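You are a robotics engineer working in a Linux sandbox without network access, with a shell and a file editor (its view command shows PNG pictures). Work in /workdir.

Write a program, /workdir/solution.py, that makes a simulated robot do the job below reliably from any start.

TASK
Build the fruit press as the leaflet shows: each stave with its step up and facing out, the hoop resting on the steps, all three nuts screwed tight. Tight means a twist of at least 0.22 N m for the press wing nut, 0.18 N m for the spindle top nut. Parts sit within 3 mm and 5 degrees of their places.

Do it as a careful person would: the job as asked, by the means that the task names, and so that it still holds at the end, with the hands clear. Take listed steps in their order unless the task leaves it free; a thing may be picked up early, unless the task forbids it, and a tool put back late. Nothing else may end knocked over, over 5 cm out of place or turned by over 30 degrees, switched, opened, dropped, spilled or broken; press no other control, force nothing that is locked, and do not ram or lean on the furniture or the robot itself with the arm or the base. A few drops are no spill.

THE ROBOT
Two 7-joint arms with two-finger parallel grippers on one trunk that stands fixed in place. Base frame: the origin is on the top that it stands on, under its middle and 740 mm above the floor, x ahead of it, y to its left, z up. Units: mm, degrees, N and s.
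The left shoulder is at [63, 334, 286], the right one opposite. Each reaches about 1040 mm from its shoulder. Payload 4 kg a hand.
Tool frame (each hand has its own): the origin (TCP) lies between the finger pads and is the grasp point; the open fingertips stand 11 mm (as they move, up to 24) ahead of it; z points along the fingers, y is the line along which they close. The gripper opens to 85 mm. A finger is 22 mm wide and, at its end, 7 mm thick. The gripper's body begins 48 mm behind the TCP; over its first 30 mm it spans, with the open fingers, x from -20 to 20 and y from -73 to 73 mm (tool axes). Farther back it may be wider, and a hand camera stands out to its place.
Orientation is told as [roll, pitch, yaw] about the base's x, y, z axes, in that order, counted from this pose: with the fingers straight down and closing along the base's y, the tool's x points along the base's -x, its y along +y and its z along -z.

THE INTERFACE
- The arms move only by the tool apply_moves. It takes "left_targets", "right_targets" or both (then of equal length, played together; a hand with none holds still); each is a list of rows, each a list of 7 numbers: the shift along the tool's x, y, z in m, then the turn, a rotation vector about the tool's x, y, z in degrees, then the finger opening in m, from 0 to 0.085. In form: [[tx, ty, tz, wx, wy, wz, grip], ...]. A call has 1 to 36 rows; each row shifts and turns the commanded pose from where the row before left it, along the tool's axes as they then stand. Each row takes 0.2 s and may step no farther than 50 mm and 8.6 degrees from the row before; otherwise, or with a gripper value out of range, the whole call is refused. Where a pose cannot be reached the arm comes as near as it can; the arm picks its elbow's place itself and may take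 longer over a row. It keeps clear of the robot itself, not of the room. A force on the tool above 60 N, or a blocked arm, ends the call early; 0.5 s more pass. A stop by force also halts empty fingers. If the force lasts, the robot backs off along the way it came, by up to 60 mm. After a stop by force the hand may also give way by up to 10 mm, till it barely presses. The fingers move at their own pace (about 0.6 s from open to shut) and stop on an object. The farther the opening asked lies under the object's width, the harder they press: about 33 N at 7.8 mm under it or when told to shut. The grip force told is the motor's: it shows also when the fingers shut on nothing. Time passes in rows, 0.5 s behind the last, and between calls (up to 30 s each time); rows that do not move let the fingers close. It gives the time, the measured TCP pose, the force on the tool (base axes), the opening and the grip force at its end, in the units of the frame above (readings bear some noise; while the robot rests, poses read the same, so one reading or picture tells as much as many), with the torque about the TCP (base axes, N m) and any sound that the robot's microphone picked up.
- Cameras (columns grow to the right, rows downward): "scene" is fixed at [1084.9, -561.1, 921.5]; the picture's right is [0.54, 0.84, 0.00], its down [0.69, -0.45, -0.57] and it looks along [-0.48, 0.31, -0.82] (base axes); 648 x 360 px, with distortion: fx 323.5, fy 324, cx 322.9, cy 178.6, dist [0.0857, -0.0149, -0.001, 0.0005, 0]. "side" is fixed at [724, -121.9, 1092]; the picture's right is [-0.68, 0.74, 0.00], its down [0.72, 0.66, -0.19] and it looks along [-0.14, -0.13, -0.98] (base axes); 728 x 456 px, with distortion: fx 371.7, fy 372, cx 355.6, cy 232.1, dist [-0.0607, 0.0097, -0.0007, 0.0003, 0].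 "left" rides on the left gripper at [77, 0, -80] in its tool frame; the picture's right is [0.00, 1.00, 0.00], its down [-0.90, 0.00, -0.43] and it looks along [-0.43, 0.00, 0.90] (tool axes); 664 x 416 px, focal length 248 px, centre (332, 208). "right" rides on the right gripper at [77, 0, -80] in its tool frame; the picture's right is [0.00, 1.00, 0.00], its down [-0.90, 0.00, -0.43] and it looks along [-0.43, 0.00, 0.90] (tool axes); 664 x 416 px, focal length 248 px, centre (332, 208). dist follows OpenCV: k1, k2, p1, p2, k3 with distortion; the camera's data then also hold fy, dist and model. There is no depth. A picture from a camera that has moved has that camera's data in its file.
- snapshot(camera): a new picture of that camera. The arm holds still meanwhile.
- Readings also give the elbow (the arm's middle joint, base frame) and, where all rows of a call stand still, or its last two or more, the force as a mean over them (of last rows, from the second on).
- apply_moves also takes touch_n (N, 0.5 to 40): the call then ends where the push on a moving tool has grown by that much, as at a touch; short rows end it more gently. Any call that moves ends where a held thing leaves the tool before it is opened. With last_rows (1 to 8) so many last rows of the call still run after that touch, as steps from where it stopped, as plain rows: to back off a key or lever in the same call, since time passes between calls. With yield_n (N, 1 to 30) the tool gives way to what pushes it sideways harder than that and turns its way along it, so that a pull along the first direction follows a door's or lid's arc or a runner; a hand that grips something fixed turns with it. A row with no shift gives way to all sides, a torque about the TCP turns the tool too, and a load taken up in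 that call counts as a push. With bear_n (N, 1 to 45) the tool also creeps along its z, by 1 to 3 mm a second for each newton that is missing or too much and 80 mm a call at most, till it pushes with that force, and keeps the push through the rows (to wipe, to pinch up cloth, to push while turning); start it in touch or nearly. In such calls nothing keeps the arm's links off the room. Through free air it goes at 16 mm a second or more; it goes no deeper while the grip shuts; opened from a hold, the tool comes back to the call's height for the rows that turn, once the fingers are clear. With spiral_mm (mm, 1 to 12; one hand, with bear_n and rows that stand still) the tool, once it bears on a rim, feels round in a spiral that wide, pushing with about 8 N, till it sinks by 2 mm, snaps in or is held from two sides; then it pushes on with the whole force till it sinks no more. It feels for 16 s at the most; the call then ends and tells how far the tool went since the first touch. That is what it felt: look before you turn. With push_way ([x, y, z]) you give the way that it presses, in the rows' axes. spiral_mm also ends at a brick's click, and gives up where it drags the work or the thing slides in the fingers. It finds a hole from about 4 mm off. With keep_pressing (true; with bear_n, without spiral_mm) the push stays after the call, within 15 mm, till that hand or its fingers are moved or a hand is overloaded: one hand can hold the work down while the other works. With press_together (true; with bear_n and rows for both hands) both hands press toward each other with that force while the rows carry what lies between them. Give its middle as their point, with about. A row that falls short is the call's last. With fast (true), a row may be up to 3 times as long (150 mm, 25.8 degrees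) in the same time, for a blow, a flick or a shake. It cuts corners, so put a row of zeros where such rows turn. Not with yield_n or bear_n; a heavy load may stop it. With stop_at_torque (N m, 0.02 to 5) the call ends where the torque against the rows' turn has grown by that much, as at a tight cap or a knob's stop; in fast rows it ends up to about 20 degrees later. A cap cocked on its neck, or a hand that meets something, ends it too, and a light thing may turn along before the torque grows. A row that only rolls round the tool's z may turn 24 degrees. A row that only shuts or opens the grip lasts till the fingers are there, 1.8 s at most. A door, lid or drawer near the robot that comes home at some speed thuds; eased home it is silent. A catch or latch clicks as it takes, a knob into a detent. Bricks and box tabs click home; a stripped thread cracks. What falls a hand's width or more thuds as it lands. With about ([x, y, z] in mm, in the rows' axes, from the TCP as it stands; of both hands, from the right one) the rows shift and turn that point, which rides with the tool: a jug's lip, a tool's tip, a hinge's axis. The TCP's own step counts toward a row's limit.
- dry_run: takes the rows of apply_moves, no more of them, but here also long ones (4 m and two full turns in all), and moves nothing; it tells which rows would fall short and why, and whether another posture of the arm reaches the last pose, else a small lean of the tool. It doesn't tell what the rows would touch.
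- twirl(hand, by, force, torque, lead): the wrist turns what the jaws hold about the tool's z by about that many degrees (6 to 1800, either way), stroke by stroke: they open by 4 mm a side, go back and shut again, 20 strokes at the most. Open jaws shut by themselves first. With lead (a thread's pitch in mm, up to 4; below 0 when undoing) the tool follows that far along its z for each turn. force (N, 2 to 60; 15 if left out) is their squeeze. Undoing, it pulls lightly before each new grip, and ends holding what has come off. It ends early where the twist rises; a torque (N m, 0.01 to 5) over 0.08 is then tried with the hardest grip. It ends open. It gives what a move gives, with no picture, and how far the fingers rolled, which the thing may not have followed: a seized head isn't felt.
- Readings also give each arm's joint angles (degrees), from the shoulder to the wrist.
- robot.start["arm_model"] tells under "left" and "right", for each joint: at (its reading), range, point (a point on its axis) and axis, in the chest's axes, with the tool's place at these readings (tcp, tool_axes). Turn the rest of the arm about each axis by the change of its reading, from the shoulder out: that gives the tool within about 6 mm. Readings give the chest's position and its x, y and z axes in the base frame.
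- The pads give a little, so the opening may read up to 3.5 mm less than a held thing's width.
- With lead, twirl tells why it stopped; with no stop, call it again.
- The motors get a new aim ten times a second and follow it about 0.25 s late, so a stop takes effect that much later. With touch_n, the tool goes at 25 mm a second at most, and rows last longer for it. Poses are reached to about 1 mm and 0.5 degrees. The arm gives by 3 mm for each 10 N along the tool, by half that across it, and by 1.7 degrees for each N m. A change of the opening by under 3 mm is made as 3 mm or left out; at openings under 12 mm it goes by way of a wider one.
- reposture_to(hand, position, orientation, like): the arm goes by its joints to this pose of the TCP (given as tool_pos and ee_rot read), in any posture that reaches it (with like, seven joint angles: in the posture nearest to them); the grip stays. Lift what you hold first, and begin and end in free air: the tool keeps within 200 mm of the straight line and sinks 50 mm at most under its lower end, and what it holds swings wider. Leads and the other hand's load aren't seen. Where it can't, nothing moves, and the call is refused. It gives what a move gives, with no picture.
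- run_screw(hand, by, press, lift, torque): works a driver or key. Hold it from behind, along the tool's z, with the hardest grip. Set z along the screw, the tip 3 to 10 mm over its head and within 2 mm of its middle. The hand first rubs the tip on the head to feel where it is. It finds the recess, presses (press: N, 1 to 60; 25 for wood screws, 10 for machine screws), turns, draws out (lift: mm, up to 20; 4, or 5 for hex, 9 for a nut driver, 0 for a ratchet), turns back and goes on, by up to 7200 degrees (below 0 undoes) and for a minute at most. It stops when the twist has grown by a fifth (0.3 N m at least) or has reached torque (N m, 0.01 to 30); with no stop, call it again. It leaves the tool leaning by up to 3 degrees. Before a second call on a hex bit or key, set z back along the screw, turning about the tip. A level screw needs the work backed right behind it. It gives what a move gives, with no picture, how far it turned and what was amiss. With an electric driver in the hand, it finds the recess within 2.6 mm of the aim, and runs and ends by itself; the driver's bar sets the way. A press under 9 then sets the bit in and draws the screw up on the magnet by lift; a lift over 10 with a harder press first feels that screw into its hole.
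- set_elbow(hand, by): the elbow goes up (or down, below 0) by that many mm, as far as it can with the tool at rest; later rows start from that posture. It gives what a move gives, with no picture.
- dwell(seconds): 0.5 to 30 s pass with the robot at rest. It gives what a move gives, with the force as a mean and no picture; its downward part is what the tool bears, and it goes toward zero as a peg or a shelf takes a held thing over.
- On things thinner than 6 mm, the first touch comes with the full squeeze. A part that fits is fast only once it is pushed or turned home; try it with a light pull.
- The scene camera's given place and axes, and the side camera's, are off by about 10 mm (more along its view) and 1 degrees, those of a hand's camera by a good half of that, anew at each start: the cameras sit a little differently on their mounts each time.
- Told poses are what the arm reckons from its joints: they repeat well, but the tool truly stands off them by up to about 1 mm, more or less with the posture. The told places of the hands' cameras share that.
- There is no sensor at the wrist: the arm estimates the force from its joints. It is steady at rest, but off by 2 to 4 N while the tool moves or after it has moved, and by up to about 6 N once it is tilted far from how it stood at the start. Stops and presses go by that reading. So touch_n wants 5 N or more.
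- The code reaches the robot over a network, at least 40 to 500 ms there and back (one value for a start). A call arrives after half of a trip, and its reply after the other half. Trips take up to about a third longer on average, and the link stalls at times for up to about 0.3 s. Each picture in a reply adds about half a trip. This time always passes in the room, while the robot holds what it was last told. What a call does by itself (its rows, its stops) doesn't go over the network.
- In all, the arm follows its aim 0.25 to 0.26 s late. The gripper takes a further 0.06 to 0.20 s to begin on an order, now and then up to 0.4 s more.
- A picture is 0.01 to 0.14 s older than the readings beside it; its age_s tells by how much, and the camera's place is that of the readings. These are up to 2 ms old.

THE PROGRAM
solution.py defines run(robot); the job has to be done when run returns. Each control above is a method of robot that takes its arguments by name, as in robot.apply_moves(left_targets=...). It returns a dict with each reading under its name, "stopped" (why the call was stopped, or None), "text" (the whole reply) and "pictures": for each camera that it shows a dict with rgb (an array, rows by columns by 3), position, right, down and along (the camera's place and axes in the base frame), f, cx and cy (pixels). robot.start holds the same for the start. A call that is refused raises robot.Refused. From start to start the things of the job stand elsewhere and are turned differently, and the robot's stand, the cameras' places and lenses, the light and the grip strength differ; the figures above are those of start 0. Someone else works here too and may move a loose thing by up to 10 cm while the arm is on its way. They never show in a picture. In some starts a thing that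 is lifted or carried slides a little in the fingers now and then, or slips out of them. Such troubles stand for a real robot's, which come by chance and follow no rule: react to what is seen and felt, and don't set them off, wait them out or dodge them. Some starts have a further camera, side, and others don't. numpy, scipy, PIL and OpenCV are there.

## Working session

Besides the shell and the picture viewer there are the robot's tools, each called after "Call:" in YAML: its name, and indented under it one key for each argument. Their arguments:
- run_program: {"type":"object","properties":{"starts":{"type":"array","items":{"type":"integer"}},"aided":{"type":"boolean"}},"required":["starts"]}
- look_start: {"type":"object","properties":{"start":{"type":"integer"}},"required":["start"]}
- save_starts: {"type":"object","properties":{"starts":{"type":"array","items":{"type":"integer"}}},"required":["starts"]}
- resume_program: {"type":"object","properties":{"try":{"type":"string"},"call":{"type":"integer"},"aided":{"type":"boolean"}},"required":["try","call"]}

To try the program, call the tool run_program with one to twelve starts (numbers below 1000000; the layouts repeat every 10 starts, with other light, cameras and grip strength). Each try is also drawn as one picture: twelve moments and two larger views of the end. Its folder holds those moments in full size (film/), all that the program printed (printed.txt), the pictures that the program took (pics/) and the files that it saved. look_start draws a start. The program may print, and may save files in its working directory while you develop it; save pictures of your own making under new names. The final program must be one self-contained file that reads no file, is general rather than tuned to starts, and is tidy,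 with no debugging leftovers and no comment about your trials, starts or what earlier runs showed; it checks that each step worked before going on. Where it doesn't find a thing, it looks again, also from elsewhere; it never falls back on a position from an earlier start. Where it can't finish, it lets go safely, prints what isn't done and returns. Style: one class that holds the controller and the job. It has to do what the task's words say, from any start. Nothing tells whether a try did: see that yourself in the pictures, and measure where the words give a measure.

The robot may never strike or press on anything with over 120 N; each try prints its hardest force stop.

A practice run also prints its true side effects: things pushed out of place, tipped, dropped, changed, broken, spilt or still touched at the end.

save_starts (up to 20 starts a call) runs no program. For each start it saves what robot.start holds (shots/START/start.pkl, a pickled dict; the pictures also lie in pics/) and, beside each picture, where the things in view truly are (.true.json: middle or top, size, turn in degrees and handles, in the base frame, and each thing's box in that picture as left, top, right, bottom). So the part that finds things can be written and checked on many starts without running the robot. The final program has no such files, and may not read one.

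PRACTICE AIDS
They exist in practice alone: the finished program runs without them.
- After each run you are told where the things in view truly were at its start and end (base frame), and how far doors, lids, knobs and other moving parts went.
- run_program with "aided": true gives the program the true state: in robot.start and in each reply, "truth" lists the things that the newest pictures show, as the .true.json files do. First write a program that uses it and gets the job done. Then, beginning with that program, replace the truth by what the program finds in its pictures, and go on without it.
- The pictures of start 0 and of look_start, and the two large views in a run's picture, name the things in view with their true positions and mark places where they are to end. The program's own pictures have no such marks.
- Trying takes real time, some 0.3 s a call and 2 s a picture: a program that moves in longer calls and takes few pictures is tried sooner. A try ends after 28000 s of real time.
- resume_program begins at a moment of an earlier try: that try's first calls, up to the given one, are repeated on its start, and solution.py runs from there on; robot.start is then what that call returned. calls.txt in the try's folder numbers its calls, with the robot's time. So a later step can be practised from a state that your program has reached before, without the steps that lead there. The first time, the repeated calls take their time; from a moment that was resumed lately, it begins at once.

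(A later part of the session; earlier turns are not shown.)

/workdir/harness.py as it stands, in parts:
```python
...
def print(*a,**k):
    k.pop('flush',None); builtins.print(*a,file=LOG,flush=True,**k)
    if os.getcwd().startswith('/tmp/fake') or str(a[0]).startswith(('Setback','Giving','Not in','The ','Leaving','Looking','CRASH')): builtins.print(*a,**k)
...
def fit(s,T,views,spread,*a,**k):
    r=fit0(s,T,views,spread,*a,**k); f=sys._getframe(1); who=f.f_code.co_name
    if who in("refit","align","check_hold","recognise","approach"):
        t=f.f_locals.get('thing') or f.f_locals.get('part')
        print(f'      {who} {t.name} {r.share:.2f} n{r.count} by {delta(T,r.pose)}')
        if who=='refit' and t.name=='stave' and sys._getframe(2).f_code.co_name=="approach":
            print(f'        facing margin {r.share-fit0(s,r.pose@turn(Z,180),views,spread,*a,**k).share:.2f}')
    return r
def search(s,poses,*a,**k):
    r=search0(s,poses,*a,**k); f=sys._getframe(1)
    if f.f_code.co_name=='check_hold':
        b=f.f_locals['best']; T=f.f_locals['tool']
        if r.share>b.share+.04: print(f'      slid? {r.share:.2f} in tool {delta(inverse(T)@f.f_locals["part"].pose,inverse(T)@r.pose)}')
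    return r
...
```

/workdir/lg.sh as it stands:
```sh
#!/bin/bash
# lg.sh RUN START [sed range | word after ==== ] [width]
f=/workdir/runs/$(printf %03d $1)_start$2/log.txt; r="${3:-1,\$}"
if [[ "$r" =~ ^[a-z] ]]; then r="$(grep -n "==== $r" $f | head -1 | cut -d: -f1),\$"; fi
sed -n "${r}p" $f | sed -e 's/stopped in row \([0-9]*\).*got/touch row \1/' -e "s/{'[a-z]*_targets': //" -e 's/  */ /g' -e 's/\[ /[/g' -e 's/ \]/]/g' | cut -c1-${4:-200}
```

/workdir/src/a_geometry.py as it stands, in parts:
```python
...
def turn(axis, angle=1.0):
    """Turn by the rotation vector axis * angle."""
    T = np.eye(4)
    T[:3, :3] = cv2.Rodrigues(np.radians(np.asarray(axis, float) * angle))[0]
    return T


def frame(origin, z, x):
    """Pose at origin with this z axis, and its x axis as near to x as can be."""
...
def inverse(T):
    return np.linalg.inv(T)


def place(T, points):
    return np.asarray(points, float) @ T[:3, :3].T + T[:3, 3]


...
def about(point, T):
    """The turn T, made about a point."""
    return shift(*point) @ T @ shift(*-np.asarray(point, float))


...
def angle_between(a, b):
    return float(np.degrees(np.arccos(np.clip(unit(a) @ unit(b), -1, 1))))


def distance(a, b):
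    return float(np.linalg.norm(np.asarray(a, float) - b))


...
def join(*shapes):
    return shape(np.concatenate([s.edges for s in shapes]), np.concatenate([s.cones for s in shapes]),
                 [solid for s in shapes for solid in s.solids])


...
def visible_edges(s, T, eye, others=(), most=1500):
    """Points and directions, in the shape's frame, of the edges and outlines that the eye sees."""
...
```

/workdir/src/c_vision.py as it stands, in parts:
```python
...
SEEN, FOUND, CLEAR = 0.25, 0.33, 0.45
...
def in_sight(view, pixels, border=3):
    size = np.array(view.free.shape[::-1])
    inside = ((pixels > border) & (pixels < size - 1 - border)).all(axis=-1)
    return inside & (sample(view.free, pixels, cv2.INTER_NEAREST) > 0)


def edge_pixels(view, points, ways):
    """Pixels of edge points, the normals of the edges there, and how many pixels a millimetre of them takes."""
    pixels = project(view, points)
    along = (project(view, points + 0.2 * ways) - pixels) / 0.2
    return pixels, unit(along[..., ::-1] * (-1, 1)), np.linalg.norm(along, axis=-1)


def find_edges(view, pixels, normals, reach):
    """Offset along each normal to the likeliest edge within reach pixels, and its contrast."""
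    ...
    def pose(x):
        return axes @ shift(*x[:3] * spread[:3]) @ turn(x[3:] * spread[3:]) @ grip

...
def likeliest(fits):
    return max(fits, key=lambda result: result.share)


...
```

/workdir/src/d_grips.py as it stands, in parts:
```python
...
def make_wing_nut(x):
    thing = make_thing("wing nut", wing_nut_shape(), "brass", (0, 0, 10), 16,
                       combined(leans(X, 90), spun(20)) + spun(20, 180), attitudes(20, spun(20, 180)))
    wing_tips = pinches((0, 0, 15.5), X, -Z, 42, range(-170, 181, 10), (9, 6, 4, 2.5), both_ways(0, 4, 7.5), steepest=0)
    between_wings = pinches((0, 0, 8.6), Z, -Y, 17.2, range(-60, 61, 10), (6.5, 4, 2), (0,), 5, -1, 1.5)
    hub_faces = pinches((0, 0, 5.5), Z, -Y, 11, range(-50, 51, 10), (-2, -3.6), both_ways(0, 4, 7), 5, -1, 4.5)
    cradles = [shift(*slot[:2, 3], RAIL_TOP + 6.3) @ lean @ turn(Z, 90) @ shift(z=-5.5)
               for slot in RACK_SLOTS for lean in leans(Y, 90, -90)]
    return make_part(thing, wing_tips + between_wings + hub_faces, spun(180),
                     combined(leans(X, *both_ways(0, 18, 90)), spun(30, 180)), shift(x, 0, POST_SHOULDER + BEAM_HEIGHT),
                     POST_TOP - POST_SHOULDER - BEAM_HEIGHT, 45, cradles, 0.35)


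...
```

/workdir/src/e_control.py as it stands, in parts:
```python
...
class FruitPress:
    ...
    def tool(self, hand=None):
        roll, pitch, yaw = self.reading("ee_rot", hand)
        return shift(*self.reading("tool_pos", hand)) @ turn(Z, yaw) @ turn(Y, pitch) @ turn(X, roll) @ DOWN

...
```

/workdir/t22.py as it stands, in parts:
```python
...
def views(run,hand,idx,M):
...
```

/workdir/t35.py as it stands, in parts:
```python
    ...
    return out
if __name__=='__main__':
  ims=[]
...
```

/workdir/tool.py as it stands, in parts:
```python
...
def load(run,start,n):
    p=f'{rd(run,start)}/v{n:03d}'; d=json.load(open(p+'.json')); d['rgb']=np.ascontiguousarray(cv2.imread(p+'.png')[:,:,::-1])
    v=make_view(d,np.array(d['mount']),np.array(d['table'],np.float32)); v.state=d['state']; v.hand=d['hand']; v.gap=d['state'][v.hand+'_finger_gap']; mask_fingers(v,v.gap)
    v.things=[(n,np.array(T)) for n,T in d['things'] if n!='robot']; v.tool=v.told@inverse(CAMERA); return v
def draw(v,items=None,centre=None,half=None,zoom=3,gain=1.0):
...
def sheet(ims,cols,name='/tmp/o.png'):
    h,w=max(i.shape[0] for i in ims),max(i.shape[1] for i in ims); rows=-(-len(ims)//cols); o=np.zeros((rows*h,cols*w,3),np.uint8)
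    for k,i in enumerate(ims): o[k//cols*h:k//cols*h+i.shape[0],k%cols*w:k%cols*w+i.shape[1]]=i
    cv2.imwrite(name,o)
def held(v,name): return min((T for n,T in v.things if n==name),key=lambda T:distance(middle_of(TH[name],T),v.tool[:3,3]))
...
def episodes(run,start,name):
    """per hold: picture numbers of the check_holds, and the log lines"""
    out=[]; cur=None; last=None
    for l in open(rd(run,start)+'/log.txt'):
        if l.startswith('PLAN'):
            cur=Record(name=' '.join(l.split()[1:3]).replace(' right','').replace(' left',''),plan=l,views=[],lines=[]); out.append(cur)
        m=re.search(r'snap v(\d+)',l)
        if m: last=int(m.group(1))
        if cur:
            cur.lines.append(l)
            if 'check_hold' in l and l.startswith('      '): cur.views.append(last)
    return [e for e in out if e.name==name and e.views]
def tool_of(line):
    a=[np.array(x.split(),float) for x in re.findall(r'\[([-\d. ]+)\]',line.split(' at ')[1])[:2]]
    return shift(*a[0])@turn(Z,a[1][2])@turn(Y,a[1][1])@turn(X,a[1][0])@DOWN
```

```bash
cd /workdir && export OMP_NUM_THREADS=1 && cat > t39.py <<'E'
from tool import *
import pickle
def agree(s,T,a,b):
    """T in tool frame; views a,b"""
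    res=[]
    pa=a.pose.copy()
    P,W=visible_edges(s,a.tool@T,a.pose[:3,3])
    px,n,sc=edge_pixels(a,place(a.tool@T,P),W@(a.tool@T)[:3,:3].T); k=in_sight(a,px)&in_sight(b,px); px,n,sc=px[k],n[k],sc[k]
    oa,ca=find_edges(a,px,n,2.5); 
    ob,cb=find_edges(b,px+oa[:,None]*n,n,1.5)
    ta,tb=ca**2/(ca**2+9),cb**2/(cb**2+9)
    return float((ta*tb*np.exp(-(ob/0.5)**2)*sc**2).sum()/max((ta*sc**2).sum(),1e-6))
if __name__=='__main__':
  out=[]
  for run,ss in ((22,range(50,60)),):
    for s in ss:
        for name in ('ring','stave','hoop','plunger','beam','wing nut','bar','top nut'):
            for e in episodes(run,s,name):
                vs=[load(run,s,n) for n in e.views[:4]]
                T0=inverse(vs[0].tool)@held(vs[0],name)
                L=[l for l in e.lines if 'check_hold' in l and l.startswith('      ') or 'slid?' in l or 'PRESSED' in l]
                k=-1; sl={}; pr=99
                for l in L:
                    if 'check_hold' in l: k+=1; sh=float(l.split(' n')[-2].split()[-1]) if 0 else float(re.search(r'(\d\.\d\d) n',l).group(1)); sl[k]=f'{sh:.2f}'
                    elif 'slid?' in l: sl[k]+='>'+l.split('slid?')[1].strip().replace('in tool ','')
                    elif pr==99: pr=k
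                row=[]
                for i in range(1,len(vs)):
                    if i>pr: break
                    T=inverse(vs[i].tool)@held(vs[i],name)
                    a=agree(TH[name].shape,T,vs[i-1],vs[i]); out.append((s,name,e.views[i-1],e.views[i],a,sl[i]))
                if '>' in sl[0]: out.append((s,name,None,e.views[0],-1,sl[0]))
  pickle.dump(out,open('/tmp/ag.pkl','wb'))
  for o in sorted(out,key=lambda o:o[4]):
      if o[4]<0.5 or '>' in o[5]: print(o[0],o[1],o[2],o[3],f'{o[4]:.2f}',o[5])
  print(len(out),np.histogram([o[4] for o in out],np.arange(0,1.01,.1))[0])
E
time python t39.py
```

```text
50 hoop None 71 -1.00 0.42>0.52 [-1.4, -0.7, 4.6] [1.2, -1.0, 0.4]
50 top nut None 134 -1.00 0.52>0.60 [2.4, -0.3, -3.0] [0.1, -0.7, 0.0]
51 wing nut None 111 -1.00 0.26>0.64 [-1.1, 0.2, 3.1] [-0.2, -4.5, 0.2]
51 wing nut None 154 -1.00 0.54>0.70 [3.8, -0.2, -0.7] [0.2, 7.7, -0.2]
52 stave None 44 -1.00 0.34>0.38 [7.9, 0.4, -1.1] [-0.1, 5.0, -0.1]
52 hoop None 77 -1.00 0.40>0.47 [-2.1, 0.5, 3.5] [0.5, -0.8, 1.1]
52 wing nut None 101 -1.00 0.51>0.59 [1.5, -0.3, -0.6] [0.3, 3.7, -0.1]
52 wing nut None 128 -1.00 0.44>0.49 [6.2, 0.1, 1.5] [-0.0, 9.4, 0.0]
53 stave None 28 -1.00 0.36>0.40 [-5.1, 0.1, 9.6] [0.1, -2.5, -0.0]
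53 hoop None 70 -1.00 0.42>0.51 [0.4, 0.1, 2.5] [0.6, 0.8, 0.1]
53 top nut None 136 -1.00 0.60>0.64 [1.9, 0.6, -3.0] [-0.3, -2.1, -0.1]
54 stave None 28 -1.00 0.44>0.48 [0.7, -0.1, 1.2] [-0.0, 0.7, 0.0]
54 stave None 69 -1.00 0.13>0.31 [27.5, -0.6, 7.3] [0.3, 23.4, 0.2]
54 hoop None 88 -1.00 0.29>0.41 [0.0, -0.5, 5.5] [1.3, 0.6, 0.3]
54 wing nut None 112 -1.00 0.66>0.70 [1.0, -0.8, 0.0] [0.5, 2.3, 0.1]
54 wing nut None 157 -1.00 0.34>0.47 [-3.2, 0.2, 6.7] [-0.1, -5.4, -0.1]
54 bar None 175 -1.00 0.53>0.59 [-1.1, 0.2, 1.5] [-0.2, -3.5, 0.1]
54 bar None 180 -1.00 0.45>0.53 [0.1, -0.0, -2.1] [0.1, 1.2, -0.2]
54 top nut None 187 -1.00 0.56>0.65 [2.8, -0.1, -1.5] [0.1, 5.8, -0.0]
54 top nut None 192 -1.00 0.31>0.36 [3.9, -0.1, -3.1] [0.1, 8.0, -0.0]
55 hoop None 70 -1.00 0.41>0.53 [-1.1, 0.0, 2.9] [0.2, -1.1, 0.3]
55 bar None 151 -1.00 0.43>0.53 [-0.8, -0.4, 1.2] [0.3, -5.4, 0.2]
55 top nut None 165 -1.00 0.17>0.37 [-5.3, 0.2, 8.5] [-0.1, -21.2, -0.2]
56 stave None 60 -1.00 0.41>0.46 [-7.3, -0.1, -0.7] [0.3, -5.1, -0.0]
56 hoop None 87 -1.00 0.12>0.21 [1.2, -0.3, 19.3] [0.2, 0.6, -0.1]
56 hoop None 95 -1.00 0.14>0.40 [0.7, -0.8, 4.4] [1.5, 0.2, -0.6]
56 wing nut None 128 -1.00 0.61>0.68 [3.8, -0.4, -4.9] [0.2, 6.8, -0.1]
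56 wing nut None 134 -1.00 0.24>0.45 [-5.1, 0.5, 11.9] [-0.4, -15.7, 0.1]
56 wing nut None 155 -1.00 0.29>0.43 [-5.3, -0.5, 12.8] [0.4, -15.6, -0.2]
56 bar None 181 -1.00 0.44>0.50 [1.5, 0.5, 1.4] [-0.4, 3.2, -0.4]
56 top nut None 191 -1.00 0.33>0.49 [-5.7, -0.1, 5.5] [0.1, -9.9, 0.0]
57 ring None 13 -1.00 0.17>0.29 [-0.2, -0.7, 1.3] [0.8, -2.5, -1.4]
57 hoop None 98 -1.00 0.41>0.58 [-1.5, 0.1, 3.9] [0.0, -1.0, 0.5]
58 ring None 19 -1.00 0.28>0.64 [-2.2, 0.3, -2.6] [-1.5, -0.3, 2.4]
58 hoop None 80 -1.00 0.39>0.58 [-0.4, 0.1, 2.1] [0.3, -0.2, 0.2]
58 wing nut None 107 -1.00 0.52>0.68 [-0.2, 0.3, 2.2] [-0.2, -2.2, 0.1]
58 wing nut None 126 -1.00 0.24>0.43 [-4.6, 0.2, 8.7] [-0.2, -17.4, 0.0]
59 stave None 50 -1.00 0.51>0.57 [1.8, 0.1, 1.2] [0.2, 1.5, 0.2]
59 hoop None 72 -1.00 0.10>0.15 [-1.9, 0.3, 20.5] [-0.2, -0.9, -0.4]
59 hoop None 76 -1.00 0.28>0.34 [-0.8, -0.5, 5.5] [0.5, -0.6, 0.2]
59 bar None 125 -1.00 0.48>0.52 [-0.8, 0.3, 0.8] [-0.3, -2.0, -0.1]
54 stave 69 70 0.01 0.08>0.50 [23.2, 1.2, 7.7] [-0.6, 19.6, 0.5]
57 top nut 178 179 0.04 0.37>0.47 [-0.6, -0.3, -5.3] [0.1, -1.2, 0.0]
57 plunger 105 106 0.05 0.24>0.42 [-7.5, 1.2, 6.1] [-0.4, 1.4, -0.5]
54 ring 13 14 0.06 0.34>0.58 [0.1, -0.7, 2.3] [1.7, -1.1, 1.8]
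57 hoop 98 99 0.06 0.46>0.51 [0.3, -0.5, 2.7] [0.9, 0.1, -0.2]
56 hoop 87 88 0.09 0.08
54 plunger 100 101 0.12 0.49
56 stave 43 44 0.15 0.43
51 hoop 74 75 0.17 0.42
54 bar 175 176 0.19 0.56
52 ring 13 14 0.20 0.69
57 stave 38 39 0.23 0.33>0.40 [4.5, -0.6, 0.6] [-0.1, 2.9, -0.2]
58 plunger 87 88 0.24 0.71
52 stave 60 61 0.24 0.58
52 hoop 77 78 0.24 0.53
54 hoop 88 89 0.26 0.35
57 wing nut 145 146 0.26 0.29>0.39 [-3.5, -1.0, 4.1] [0.6, 5.7, 0.3]
55 hoop 70 71 0.26 0.54
58 stave 73 74 0.27 0.39
51 stave 55 56 0.28 0.45>0.51 [1.1, -0.2, 2.2] [0.1, 0.6, 0.0]
50 hoop 71 72 0.28 0.51
56 stave 60 61 0.29 0.39>0.66 [7.1, -0.1, 3.8] [-0.3, 5.1, 0.1]
57 stave 28 29 0.29 0.39>0.49 [-6.3, -0.4, 5.4] [-0.1, -4.5, -0.1]
51 stave 30 31 0.30 0.41
59 hoop 76 77 0.32 0.24>0.32 [0.7, -0.5, 3.0] [0.6, 1.7, 0.4]
52 plunger 89 90 0.32 0.49
53 hoop 70 71 0.33 0.54
51 bar 178 179 0.34 0.42>0.50 [1.6, 0.4, -0.2] [-0.3, 4.6, 0.1]
57 stave 58 59 0.35 0.53
55 beam 87 88 0.35 0.69
56 stave 75 76 0.36 0.46
58 stave 34 35 0.36 0.46>0.63 [0.3, 0.1, 3.7] [-0.2, -0.1, 0.2]
50 wing nut 108 109 0.37 0.58
58 stave 24 25 0.38 0.63
54 stave 58 59 0.38 0.57
51 stave 62 63 0.39 0.44
52 stave 18 19 0.39 0.60
52 stave 70 71 0.39 0.49>0.54 [6.7, -0.5, 0.1] [0.3, 4.3, -0.2]
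52 stave 39 40 0.39 0.49
50 stave 54 55 0.39 0.44
56 stave 70 71 0.40 0.52
56 plunger 113 114 0.40 0.49
53 stave 28 29 0.40 0.27
50 stave 60 61 0.41 0.41
53 stave 18 19 0.41 0.60
58 stave 74 75 0.41 0.24>0.47 [0.8, 0.3, 4.4] [-0.3, 0.6, 0.1]
52 stave 34 35 0.41 0.59
56 stave 38 39 0.41 0.53
51 ring 13 14 0.42 0.66
56 hoop 101 102 0.42 0.51
55 stave 43 44 0.42 0.52
58 hoop 80 81 0.43 0.61
51 stave 20 21 0.43 0.63
55 bar 151 152 0.44 0.40
50 stave 64 65 0.44 0.48
53 plunger 82 83 0.44 0.61
54 top nut 194 195 0.44 0.36
52 stave 44 45 0.44 0.38
57 stave 39 40 0.44 0.45
55 stave 18 19 0.45 0.58
58 stave 63 64 0.45 0.51
52 stave 24 25 0.45 0.43
51 beam 104 105 0.45 0.71
52 wing nut 128 129 0.45 0.38>0.43 [0.8, 0.1, -0.5] [-0.1, 1.8, 0.1]
52 stave 71 72 0.45 0.45
59 stave 18 19 0.45 0.53
52 stave 49 50 0.45 0.46
54 stave 18 19 0.46 0.61
57 stave 33 34 0.46 0.53
55 plunger 77 78 0.46 0.55
51 plunger 87 88 0.46 0.57
50 stave 39 40 0.47 0.55
58 plunger 92 93 0.47 0.56
57 stave 18 19 0.47 0.59
55 wing nut 114 115 0.48 0.75
57 plunger 110 111 0.48 0.58
53 stave 23 24 0.48 0.55
50 wing nut 116 117 0.48 0.69
52 plunger 84 85 0.48 0.51
55 stave 53 54 0.48 0.44
50 stave 18 19 0.48 0.60
55 stave 28 29 0.48 0.48>0.54 [3.7, -0.4, -0.8] [0.3, 2.2, -0.0]
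50 plunger 83 84 0.49 0.58
54 stave 28 29 0.49 0.49
52 wing nut 101 102 0.49 0.65
50 beam 90 91 0.49 0.69
52 stave 23 24 0.49 0.49
52 stave 40 41 0.49 0.42
57 wing nut 140 141 0.49 0.74
56 stave 33 34 0.49 0.48
52 stave 56 57 0.50 0.56
51 stave 67 68 0.50 0.47
55 bar 156 157 0.50 0.40
55 plunger 82 83 0.50 0.56
57 ring 13 14 0.51 0.50>0.62 [3.4, 0.4, -2.2] [-2.5, 2.0, -3.6]
58 wing nut 107 108 0.51 0.57>0.64 [2.7, 0.3, -4.3] [-0.3, 5.4, 0.1]
56 bar 181 182 0.52 0.36>0.45 [0.7, -0.5, -0.8] [0.3, 3.0, 0.1]
57 stave 29 30 0.53 0.47>0.60 [6.1, -0.5, -1.1] [0.3, 3.8, -0.1]
50 stave 59 60 0.55 0.40>0.45 [0.4, 1.0, -0.4] [-0.1, 0.4, 0.3]
52 stave 50 51 0.57 0.42>0.48 [-4.1, -0.1, -0.4] [0.2, -2.9, 0.0]
59 stave 34 35 0.60 0.49>0.56 [4.6, -0.7, 0.0] [0.5, 2.9, -0.1]
57 stave 64 65 0.60 0.41>0.45 [3.7, -1.1, 0.0] [0.5, 2.4, 0.0]
51 top nut 211 212 0.61 0.43>0.49 [-1.8, 0.2, 0.1] [-0.1, -3.7, -0.0]
54 stave 82 83 0.62 0.44>0.49 [1.6, -0.5, -0.5] [0.3, 1.0, -0.1]
57 stave 76 77 0.62 0.43>0.51 [4.6, -0.4, -0.4] [0.3, 2.7, 0.1]
56 stave 49 50 0.62 0.46>0.50 [3.2, 0.4, 0.1] [-0.3, 2.0, 0.1]
51 stave 31 32 0.63 0.45>0.61 [-1.8, 0.1, 4.3] [0.1, -1.7, 0.0]
56 stave 65 66 0.64 0.47>0.54 [3.1, 0.1, 0.1] [-0.2, 2.2, 0.1]
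53 stave 29 30 0.67 0.38>0.43 [1.7, 0.4, -5.4] [-0.2, 0.5, -0.0]
59 bar 131 132 0.69 0.39>0.43 [4.0, -0.2, -5.4] [0.0, 9.0, -0.3]
53 top nut 141 142 0.70 0.37>0.48 [0.6, 0.1, -3.2] [0.0, 1.3, 0.0]
57 top nut 179 180 0.74 0.35>0.45 [2.0, -0.2, -0.9] [0.1, 4.9, 0.0]
51 top nut 212 213 0.74 0.46>0.53 [-2.4, -0.1, 3.2] [0.1, -4.7, 0.0]
59 hoop 77 78 0.76 0.26>0.32 [0.5, -0.1, -2.3] [0.4, 0.7, 0.2]
50 top nut 134 135 0.83 0.68>0.72 [-1.3, 0.2, 0.1] [-0.1, -2.8, -0.0]
455 [  6   4  13  18  53  79 106  86  38  11]
real	0m12.001s
user	0m11.279s
sys	0m0.835s
```

```bash
cd /workdir && export OMP_NUM_THREADS=1 && cat > t40.py <<'E'
from tool import *
import pickle
def dataset():
  D=[]
  for run,ss in ((21,range(40,50)),(22,range(50,60)),):
    for s in ss:
        for name in ('ring','stave','hoop','plunger','beam','bar'):
            for e in episodes(run,s,name):
                i=[k for k,l in enumerate(e.lines) if l.startswith('LOWERED')]
                if not i or 'True' not in e.lines[i[0]]: continue
                i=i[0]; pr=[l for l in e.lines[:i] if l.startswith('#') and ' at ' in l]
                tool=tool_of(pr[-1]); nxt=[int(re.search(r'snap v(\d+)',l).group(1)) for l in e.lines[i:] if 'snap v' in l][0]
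                v=load(run,s,nxt); 
                first=[k for k,l in enumerate(e.lines) if '.press' in l or '.lower' in l][0]
                ns=[n for n in e.views if any(f'snap v{n:03d}' in l for l in e.lines[:first])]
                v0=load(run,s,ns[0]); T0=inverse(v0.tool)@held(v0,name)
                seat=min((T for n,T in v.things if n==name),key=lambda T:distance(T[:3,3],(tool@T0)[:3,3]))
                D.append(dict(run=run,s=s,name=name,ns=ns,T0=T0,tool=tool,seat=seat,calls=int(e.lines[i].split()[4]),plan=e.plan))
  return D
if __name__=='__main__':
    D=dataset(); pickle.dump(D,open('/tmp/holds.pkl','wb'))
    for name in ('ring','stave','hoop','plunger','beam','bar'):
        E=[]
        for d in D:
            if d['name']==name:
                off=(d['tool']@d['T0']-d['seat'])[:3,3]; y=d['tool'][:3,1]; E.append([off@np.cross(y,-Z),off@y,off[2]])
        E=np.array(E); print(name,len(E),'median',np.median(E,0).round(2),'mad',(1.48*np.median(abs(E-np.median(E,0)),0)).round(2),'p90',np.percentile(abs(E),90,axis=0).round(1),'max',abs(E).max(0).round(1))
E
time python t40.py
```

```text
ring 19 median [-0.1  0.7 -0.2] mad [1.2 0.8 0.7] p90 [3.6 1.4 1.9] max [4.2 2.1 3.4]
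stave 188 median [-0.2  0.1  0.3] mad [1.  0.8 0.4] p90 [1.5 1.1 2.2] max [ 6.4  2.7 16.8]
hoop 18 median [-0.1  0.7  2.2] mad [1.1 0.8 1.6] p90 [1.7 1.9 4.1] max [1.8 2.9 4.9]
plunger 18 median [-0.6 -0.1  0.3] mad [0.9 1.4 0.6] p90 [4.3 1.8 1.3] max [33.   2.6 11.7]
beam 18 median [ 0.6 -0.5  0.9] mad [1.2 0.5 0.3] p90 [2.3 1.  2. ] max [2.8 1.7 2.7]
bar 14 median [-0.5 -0.2  0.2] mad [0.4 0.3 0.9] p90 [1.  0.7 2. ] max [1.1 1.3 4.3]
real	0m7.833s
user	0m7.664s
sys	0m0.438s
```

```bash
cd /workdir && export OMP_NUM_THREADS=1 && cat > t41.py <<'E'
from tool import *
import pickle,sys
D=pickle.load(open('/tmp/holds.pkl','rb'))
def others_of(v,name):
    h=held(v,name); return [(TH[n].shape,T) for n,T in v.things if T is not h and distance(T[:3,3],h[:3,3])<250]
def axes_of(tool):
    level=np.cross(Z,tool[:3,1]); return frame(tool[:3,3],np.cross(level,tool[:3,1]),level)
def cur(s,T,vs,name):
    for v in vs:
        tool=v.tool; axes=axes_of(tool); sp=(0.5,0.4,2,0.7,2.5,0.7); o=v.o
        best=fit(s,tool@T,[v],sp,(5,3,2,1.5),o,axes)
        sw=[about(tool[:3,3],turn(tool[:3,1],a))@tool@T for a in range(-24,25,3)]
        sl=search(s,sw,np.outer(np.arange(-4.5,21,1.5),axes[:3,2]),[v],2,sp,o,4,axes)
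        if sl.share>best.share+.04: best=sl
        if best.share>SEEN: T=inverse(tool)@best.pose
    return T
def anchored(tight,h1,h2,loose=(0.5,0.4,2,0.7,2.5,0.7),reaches=(3,2,1.5)):
  def f(s,T,vs,name):
    A=T
    for v in vs:
        tool=v.tool; axes=axes_of(tool); o=v.o; E=tool@A; slides=np.outer(np.arange(-4.5,21,1.5),axes[:3,2])
        kept=fit(s,E,[v],tight,reaches,o,axes)
        sunk=search(s,[E],slides,[v],2,(*tight[:2],2,*tight[3:]),o,1,axes); sunk.share-=h1
        sw=search(s,[about(tool[:3,3],turn(tool[:3,1],a))@E for a in range(-24,25,3)],slides,[v],2,loose,o,4,axes); sw.share-=h2
        best=likeliest([kept,sunk,sw])
        if best is kept or best.share>.2:
            T=inverse(tool)@best.pose
            if best is not kept: A=T
    return T
  return f
V={'nominal':lambda s,T,vs,name:T,'cur':cur,
 'a0':anchored((0,0,0,0,0,0),.06,.15),
 'a1':anchored((.1,.1,.3,.05,.05,.1),.05,.15),
 'a2':anchored((.3,.3,.5,.1,.1,.3),.05,.15),
 'a3':anchored((.5,.4,1,.3,.3,.5),.05,.15),
 'a4':anchored((.5,.4,1,.5,0,.5),.05,.15),
 'a5':anchored((.05,.3,1,.3,0,.3),.05,.15),
 }
if __name__=='__main__':
  R={}
  for d in D[int(sys.argv[1])::2]:
    vs=[load(d['run'],d['s'],n) for n in d['ns']]
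    for v in vs: v.o=others_of(v,d['name'])
    for k,f in V.items():
        T=f(TH[d['name']].shape,d['T0'],vs,d['name'])
        off=(d['tool']@T-d['seat'])[:3,3]; y=d['tool'][:3,1]
        R[d['s'],d['name'],d['ns'][0],k]=[off@np.cross(y,-Z),off@y,off[2],angle_between((d['tool']@T)[:3,2]*np.sign((d['tool']@T)[2,2]),Z)]
  pickle.dump(R,open(f'/tmp/R{sys.argv[1]}.pkl','wb'))
E
cat > t42.py <<'E'
import pickle,numpy as np
np.set_printoptions(precision=2,suppress=True)
R={**pickle.load(open('/tmp/R0.pkl','rb')),**pickle.load(open('/tmp/R1.pkl','rb'))}
for name in ('stave','ring','hoop','plunger','beam','bar'):
    print(name)
    for k in dict.fromkeys(key[3] for key in R):
        E=np.array([v for key,v in R.items() if key[1]==name and key[3]==k]); r=np.hypot(E[:,0],E[:,1])
        print(f'  {k:8}','med|.|',np.median(abs(E),0),'p90',np.percentile(abs(E),90,axis=0),'n>2mm',(r>2).sum(),'n>3',(r>3).sum(),'z>3',(abs(E[:,2])>3).sum())
E
time (python t41.py 0 & python t41.py 1; wait); python t42.py
```

```text
stave
  nominal  med|.| [0.65 0.54 0.39 0.52] p90 [1.54 1.13 2.17 1.16] n>2mm 15 n>3 2 z>3 11
  cur      med|.| [0.5  0.34 0.44 0.26] p90 [1.39 0.95 0.91 0.74] n>2mm 14 n>3 7 z>3 1
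  a0       med|.| [0.71 0.44 0.46 0.44] p90 [1.96 1.04 1.05 1.38] n>2mm 22 n>3 8 z>3 5
  a1       med|.| [0.7  0.43 0.44 0.46] p90 [1.71 1.04 1.   1.3 ] n>2mm 20 n>3 7 z>3 3
  a2       med|.| [0.64 0.39 0.39 0.42] p90 [1.56 0.98 0.9  1.16] n>2mm 15 n>3 5 z>3 1
  a3       med|.| [0.61 0.39 0.3  0.4 ] p90 [1.48 0.87 0.85 1.06] n>2mm 15 n>3 2 z>3 1
  a4       med|.| [0.64 0.37 0.29 0.4 ] p90 [1.53 0.86 0.8  1.1 ] n>2mm 11 n>3 1 z>3 1
  a5       med|.| [0.66 0.38 0.34 0.41] p90 [1.63 0.87 0.81 1.12] n>2mm 15 n>3 4 z>3 3
ring
  nominal  med|.| [0.83 0.86 0.48 0.55] p90 [3.63 1.39 1.86 5.35] n>2mm 6 n>3 4 z>3 1
  cur      med|.| [0.58 0.34 0.55 0.18] p90 [2.07 1.21 1.76 5.42] n>2mm 2 n>3 2 z>3 2
  a0       med|.| [0.5  0.37 0.47 0.24] p90 [2.07 1.1  1.87 5.47] n>2mm 2 n>3 2 z>3 1
  a1       med|.| [0.5  0.62 0.44 0.24] p90 [2.09 1.22 1.96 5.46] n>2mm 2 n>3 2 z>3 2
  a2       med|.| [0.52 0.53 0.44 0.21] p90 [2.13 0.98 1.95 5.41] n>2mm 2 n>3 2 z>3 1
  a3       med|.| [0.55 0.44 0.48 0.19] p90 [2.09 1.07 1.94 5.46] n>2mm 2 n>3 2 z>3 1
  a4       med|.| [0.65 0.51 0.51 0.18] p90 [2.13 1.   1.95 5.65] n>2mm 2 n>3 2 z>3 1
  a5       med|.| [0.5  0.52 0.49 0.21] p90 [2.13 1.01 2.03 5.69] n>2mm 2 n>3 2 z>3 1
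hoop
  nominal  med|.| [0.68 0.73 2.23 1.84] p90 [1.66 1.94 4.09 2.75] n>2mm 3 n>3 1 z>3 6
  cur      med|.| [0.54 0.57 1.47 0.28] p90 [1.53 1.02 2.65 0.51] n>2mm 1 n>3 0 z>3 1
  a0       med|.| [0.63 0.55 1.86 0.74] p90 [1.77 1.62 3.59 1.4 ] n>2mm 3 n>3 1 z>3 4
  a1       med|.| [0.55 0.57 1.91 0.77] p90 [1.5  1.6  3.85 1.47] n>2mm 3 n>3 1 z>3 4
  a2       med|.| [0.52 0.54 1.97 0.73] p90 [1.6  1.49 2.84 1.99] n>2mm 3 n>3 2 z>3 2
  a3       med|.| [0.65 0.49 1.92 1.19] p90 [1.29 1.43 2.55 2.29] n>2mm 2 n>3 1 z>3 1
  a4       med|.| [0.64 0.59 1.5  1.03] p90 [1.56 1.6  2.73 2.1 ] n>2mm 2 n>3 1 z>3 2
  a5       med|.| [0.53 0.48 1.87 0.94] p90 [1.64 1.48 3.2  2.05] n>2mm 3 n>3 2 z>3 2
plunger
  nominal  med|.| [0.9  0.82 0.38 0.46] p90 [4.31 1.83 1.34 3.36] n>2mm 2 n>3 2 z>3 1
  cur      med|.| [0.67 0.73 0.41 0.35] p90 [4.64 1.61 1.12 2.52] n>2mm 3 n>3 2 z>3 1
  a0       med|.| [0.84 0.76 0.43 0.47] p90 [4.76 1.82 1.17 2.73] n>2mm 3 n>3 2 z>3 1
  a1       med|.| [0.77 0.73 0.42 0.46] p90 [4.46 1.78 0.96 2.53] n>2mm 3 n>3 2 z>3 1
  a2       med|.| [0.74 0.64 0.46 0.41] p90 [4.54 1.69 0.91 2.56] n>2mm 3 n>3 2 z>3 1
  a3       med|.| [0.72 0.73 0.4  0.37] p90 [4.6  1.63 1.05 2.51] n>2mm 3 n>3 2 z>3 1
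  a4       med|.| [0.7  0.75 0.46 0.31] p90 [4.55 1.63 0.96 2.52] n>2mm 3 n>3 2 z>3 1
  a5       med|.| [0.95 0.71 0.47 0.37] p90 [4.78 1.66 1.07 2.7 ] n>2mm 3 n>3 2 z>3 1
beam
  nominal  med|.| [1.01 0.45 0.94 0.35] p90 [2.31 1.   1.98 0.85] n>2mm 3 n>3 1 z>3 0
  cur      med|.| [0.6  0.29 0.66 0.28] p90 [1.4  0.91 1.04 0.44] n>2mm 1 n>3 1 z>3 0
  a0       med|.| [0.74 0.43 0.74 0.33] p90 [1.58 0.92 1.   0.59] n>2mm 1 n>3 1 z>3 0
  a1       med|.| [0.83 0.42 0.72 0.32] p90 [1.54 0.9  1.14 0.66] n>2mm 1 n>3 1 z>3 0
  a2       med|.| [0.75 0.43 0.64 0.41] p90 [1.73 0.89 0.95 0.77] n>2mm 1 n>3 1 z>3 0
  a3       med|.| [0.68 0.26 0.54 0.36] p90 [1.62 0.91 0.84 0.61] n>2mm 1 n>3 1 z>3 0
  a4       med|.| [0.75 0.27 0.52 0.32] p90 [1.71 0.92 0.84 0.77] n>2mm 1 n>3 1 z>3 0
  a5       med|.| [0.99 0.42 0.63 0.37] p90 [1.58 0.94 1.43 0.69] n>2mm 1 n>3 0 z>3 0
bar
  nominal  med|.| [0.64 0.23 0.64 0.73] p90 [0.97 0.7  2.04 5.18] n>2mm 0 n>3 0 z>3 1
  cur      med|.| [0.96 0.24 1.13 0.53] p90 [2.04 0.47 2.17 5.34] n>2mm 2 n>3 0 z>3 1
  a0       med|.| [0.83 0.23 1.28 0.74] p90 [1.45 0.5  2.6  4.23] n>2mm 0 n>3 0 z>3 0
  a1       med|.| [0.88 0.24 1.38 0.88] p90 [1.45 0.54 2.52 4.23] n>2mm 0 n>3 0 z>3 0
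  a2       med|.| [0.58 0.28 1.07 1.25] p90 [1.08 0.5  2.13 4.96] n>2mm 0 n>3 0 z>3 1
  a3       med|.| [0.47 0.28 1.2  0.7 ] p90 [0.77 0.47 1.89 5.21] n>2mm 0 n>3 0 z>3 0
  a4       med|.| [0.44 0.27 1.19 0.72] p90 [0.77 0.46 1.89 5.18] n>2mm 0 n>3 0 z>3 0
  a5       med|.| [0.56 0.28 1.23 1.24] p90 [0.97 0.43 2.15 4.96] n>2mm 0 n>3 0 z>3 1
real	5m44.126s
user	11m2.676s
sys	0m1.048s
```

```bash
cd /workdir && for s in 50 51 53; do n=$(grep -n "PLAN plunger right final True\|PLAN plunger left final True" runs/022_start$s/log.txt | head -1 | cut -d: -f1); ./lg.sh 22 $s "$n,$((n+45))" 230 | grep -v -E "match |align" | sed -e 's/ gap .* J/ J/' | awk '/fit_in.travel/{p=1} p' | head -22 | cut -c1-170; echo; done
```

```text
#264 t640.2 r fit_in.travel 22 at [559.5 -176. 312.5] [0.3 -0.2 -155.1] F [-2.4 1. 0.5] Tz -0.07 J [23 30 11 65 -5 85 12]
#265 snap v084
 check_hold plunger 0.58 n160 by [-0.2, 0.3, -0.1] [0.1, 0.1, -0.0]
 refit base 0.51 n652 by [-0.1, -0.1, 0.0] [0.0, 0.0, -0.0]
#266 t643.0 r advance.fit_in 5 at [559.7 -175.5 249.1] [0.3 -0.3 -155.1] F [-0.8 -1.6 2.2] Tz -0.14 J [24 32 12 74 -6 75 13]
#267 snap v085
 check_hold plunger 0.56 n162 by [0.2, -0.3, 0.7] [-0.2, -0.1, 0.0]
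 refit base 0.46 n615 by [-0.0, -0.1, 0.0] [0.0, 0.0, -0.0]
#268 t650.8 r press.press 30 7 at [560.2 -175.7 142.7] [0.5 0.1 -155.1] F [1.6 1.6 -1.8] Tz -0.08 J [24 38 11 85 -7 58 14] 
 >> ["touch row 29"]
#269 t652.5 r press.press 4 11 at [560.9 -175.1 142.2] [0.5 -0.1 -155.] F [-0.5 3.2 8.9] Tz -0.21 J [24 38 11 84 -7 58 14]
#270 t654.0 r press.press 1 11 at [562.2 -171.6 140.] [0.6 0.4 -155.] F [0.5 0.7 1.7] Tz 0.06 J [24 38 11 85 -7 58 13] 
 >> ["touch row 1"]
 PRESSED plunger to 13.8 off aim [2.4 -1.4 -4.6] grip [2.2, 0.0, 0.9] rpy [-0.1, -0.2, -0.0]
#271 t655.1 r lower.lower 1 at [561.5 -171.8 146.8] [0.6 0.4 -155.] F [0.1 0.2 -2.4] Tz -0.14 J [24 37 11 84 -7 58 13]
#272 snap v086
 check_hold plunger 0.25 n84 by [-0.5, -2.6, -0.1] [-1.4, 0.4, 0.0]
 slid? 0.39 in tool [-14.2, 1.0, 0.9] [-0.6, -8.5, -0.0]
 refit base 0.33 n596 by [-0.1, 0.3, 0.0] [0.0, 0.0, -0.3]
#273 t658.9 r press.press 11 7 at [561.9 -171.6 143.7] [-0.1 8.5 -155.5] F [1.3 0.1 0.] Tz 0.0 J [22 33 9 94 -9 45 15] 
 >> ["touch row 10"]
#274 t661.0 r press.press 4 11 at [561.5 -171.9 143.3] [-0.2 8.7 -155.4] F [1. -0.5 -0.7] Tz 0.08 J [22 33 9 94 -9 45 16] 

#281 t584.5 r fit_in.travel 26 at [560.5 -165.9 310.5] [-0.4 -0.3 -157.3] F [-0.5 -0.6 -1.6] Tz -0.14 J [18 31 1 64 -1 85 5]
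#282 snap v088
 check_hold plunger 0.57 n160 by [1.2, -0.3, -0.1] [-0.1, -0.6, 0.0]
 refit base 0.43 n631 by [-0.0, -0.8, 0.0] [0.0, 0.0, 0.4]
#283 t586.8 r advance.fit_in 5 at [559.4 -167.8 247.6] [-0.8 -0.5 -156.7] F [1.1 -3.2 -0.4] Tz 0.16 J [18 32 0 73 -1 75 6]
#284 snap v089
 check_hold plunger 0.54 n159 by [0.2, 0.1, 0.2] [-0.0, 0.1, 0.0]
 refit base 0.37 n623 by [0.2, 0.5, 0.0] [0.0, 0.0, 0.6]
#285 t594.0 r press.press 30 7 at [559.5 -167.9 142.6] [-0.9 -0.2 -156.2] F [0.1 -1.7 -1.1] Tz -0.03 J [17 38 0 84 -1 59 7] 
 >> ["touch row 29"]
#286 t595.5 r press.press 4 11 at [561.1 -166.5 141.7] [-0.7 -0.2 -156.1] F [1.3 2.9 7.7] Tz 0.04 J [17 38 0 83 -1 59 7]
#287 t596.9 r press.press 1 11 at [565.2 -163.2 139.] [-0.7 0.6 -156.] F [0.2 -0.2 0.] Tz -0.09 J [17 39 0 83 -1 58 7] 
 >> ["touch row 1"]
 PRESSED plunger to 12.4 off aim [5.7 -2.2 -3.6] grip [0.7, -0.0, 0.5] rpy [0.6, -0.5, -0.0]
#288 t597.7 r lower.lower 1 at [565.2 -163.6 145.6] [-0.6 0.7 -156.] F [0.2 -0.8 -2.9] Tz -0.21 J [17 38 0 83 -1 58 6]
#289 snap v090
 check_hold plunger 0.30 n80 by [-6.2, -3.2, -0.4] [-1.9, 3.7, 0.0]
 slid? 0.36 in tool [-11.0, 0.0, 0.5] [-0.1, -6.6, -0.0]
 refit base 0.29 n603 by [0.2, 1.6, 0.0] [0.0, 0.0, -0.6]
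#290 t600.4 r press.press 9 7 at [564.5 -162.3 144.6] [-0.9 7.2 -156.4] F [0.1 -2.3 0.8] Tz 0.14 J [16 34 -1 91 -1 48 7] 
 >> ["touch row 6"]
#291 t602.1 r press.press 4 11 at [564.4 -162.3 144.5] [-0.9 7.3 -156.4] F [0.5 -1.6 1.1] Tz 0.13 J [16 34 -1 91 -1 47 7] 

#256 t498.8 r fit_in.travel 16 at [557. -159.2 311.7] [-0.4 -0.1 -160.4] F [0.5 0.1 -2.5] Tz 0.08 J [29 31 19 65 -10 86 8]
#257 snap v083
 check_hold plunger 0.61 n154 by [0.4, -1.1, 0.5] [-0.4, -0.2, 0.0]
 refit base 0.50 n618 by [0.6, -0.4, 0.0] [0.0, 0.0, -0.1]
#258 t500.7 r advance.fit_in 5 at [557.8 -159.6 247.4] [-0.8 0.1 -161.] F [1.4 1.1 -1.3] Tz 0.04 J [30 32 20 74 -12 75 9]
#259 snap v084
 check_hold plunger 0.60 n155 by [0.1, 0.4, 0.4] [0.2, -0.1, -0.0]
 refit base 0.42 n596 by [-0.3, 0.1, 0.0] [0.0, 0.0, -0.0]
#260 t507.7 r press.press 30 7 at [557.7 -159.6 126.4] [-0.4 -0.1 -161.] F [0. -0.6 3.7] Tz 0.07 J [29 40 17 85 -13 57 11]
 PRESSED plunger to 1.0 off aim [0.4 1. -3.] grip [0.8, -0.2, 1.6] rpy [0.6, -0.3, 0.0]
LOWERED plunger True calls 1 [1.2, -1.1, 1.0] [-0.2, -0.3, -0.3]
#261 t508.7 r let_go.set_fingers 1 at [557.3 -159.7 124.1] [-0.4 -0.1 -161.] F [0.2 -0.6 0.1] Tz 0.1 J [29 40 17 86 -14 57 11]
#262 t509.9 r let_go.rise 3 at [557. -160.3 179.7] [-0.7 -0.2 -161.] F [1.3 -0.9 -1.6] Tz -0.07 J [30 36 19 81 -13 65 11]
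#263 snap v085
 refit plunger 0.50 n134 by [0.7, -0.7, 0.1] [0.1, 0.5, -0.0]
 off seat plunger [1.1 0.1 0.5]
 off seat plunger [1.1 0.1 0.5]
==== beam: call 263, t509.9, real 947 s, cpu 124 s, 224 MB
PLAN beam right final True score 4.5 w10 grip [0.0, 0.0, 86.0] rpy [0.0, 0.0, -90.0] tilt 0->0 to [556.3, -159.3, 170.0] rpy [0.0, 0.0, -0.7] 0.7s
#264 t511.2 r travel.set_fingers 1 at [557.1 -160.3 179.3] [-0.7 -0.3 -161.] F [1.3 -0.6 -1.5] Tz -0.06 J [30 36 19 81 -13 65 11]
#265 t515.0 r approach.travel 15 at [276. -116.3 195.1] [0.1 0.1 -95.2] F [1. 0.5 -0.2] Tz 0.07 J [43 8 -2 121 0 51 40]
#266 snap v086
```

```bash
cd /workdir && cat > t43.py <<'E'
import re,sys,collections
C=collections.defaultdict(list)
for s in range(50,60):
    L=open(f'runs/022_start{s}/log.txt').read().split('\n'); cur=[]
    for l in L:
        if 'press.press' in l or 'lower.press' in l: cur.append((float(re.search(r' at \[(.*?)\]',l).group(1).split()[2]),float(re.search(r' F \[(.*?)\]',l).group(1).split()[2])))
        elif 'PRESSED' in l:
            w=l.split(); h=float(w[3])
            if len(cur)==3: C[w[1],'moved' if cur[0][0]-cur[1][0]>2.5 else 'stuck'].append(f'{h+cur[1][0]-cur[2][0]:.0f}>{h:.0f}')
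            elif len(cur)==2: C[w[1],'two'].append(f'{h+cur[0][0]-cur[1][0]:.0f}>{h:.0f}')
            cur=[]
for k,v in sorted(C.items()): print(k,' '.join(v))
E
python t43.py
```

```text
('bar', 'moved') 7>5 13>12 4>0 3>3 20>16 25>18 21>6
('bar', 'stuck') 8>6 12>12 13>13 13>13 12>12 12>12 12>11 9>9 9>8 6>6 10>9 10>10 15>14 16>17 29>27
('bar', 'two') 5>4 5>5 9>8 4>4 11>11 12>12 13>13 13>13 2>2 13>13 12>12 11>12 12>12 12>12 12>12 12>12 11>11 22>22 27>21
('beam', 'moved') 25>-0 26>1
('beam', 'two') 2>0
('plunger', 'stuck') 16>14 15>12
('plunger', 'two') 15>15 0>0 17>17 17>17 17>17 18>18 18>18 12>11 13>12 13>13 12>12 12>12 10>9 2>-2
('ring', 'moved') 0>0 15>4 -0>-0 -0>-0
('ring', 'two') 3>0 28>-0 27>0 27>-0 26>-1 27>-0 29>2
('stave', 'moved') 7>-1 8>-0 8>-1 8>-2 7>-1 10>-0
('stave', 'stuck') 16>14
('stave', 'two') 17>17 1>1 0>0 16>16 16>16 17>17 16>16 17>17 16>16 18>18 18>18 0>0 1>1 16>16 -1>-1 -0>-0 0>0 16>16 15>15 15>15 16>16 17>17 16>16 16>16 0>0 2>2 16>16 16>16 17>17 17>17 16>16 17>17 17>17 17>17 17>17 17>17 17>17 17>17 15>15 15>15 15>15 14>14 14>14 15>15 15>15 15>15 15>15 15>15 15>15 15>15 15>15 -0>-0 16>16 16>16
```

```bash
cd /workdir && export OMP_NUM_THREADS=1 && cat > t37.py <<'E'
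from tool import *
ims=[]
for run,ss in ((22,(50,51,52,53,54,55,56,57,59)),(21,(40,42,44))):
  for s in ss:
    e=[e for e in episodes(run,s,'bar') if 'final True' in e.plan][0]
    v=load(run,s,e.views[0]); T=held(v,'bar')
    im=draw(v,[],T[:3,3],(45,42),4,1.5); cv2.putText(im,f"{s} {[l.split()[4] for l in e.lines if l.startswith('LOWERED')]}",(5,20),0,.7,(0,255,0),2); ims.append(im)
sheet(ims,4)
E
python t37.py
```

```text
(no output)
```

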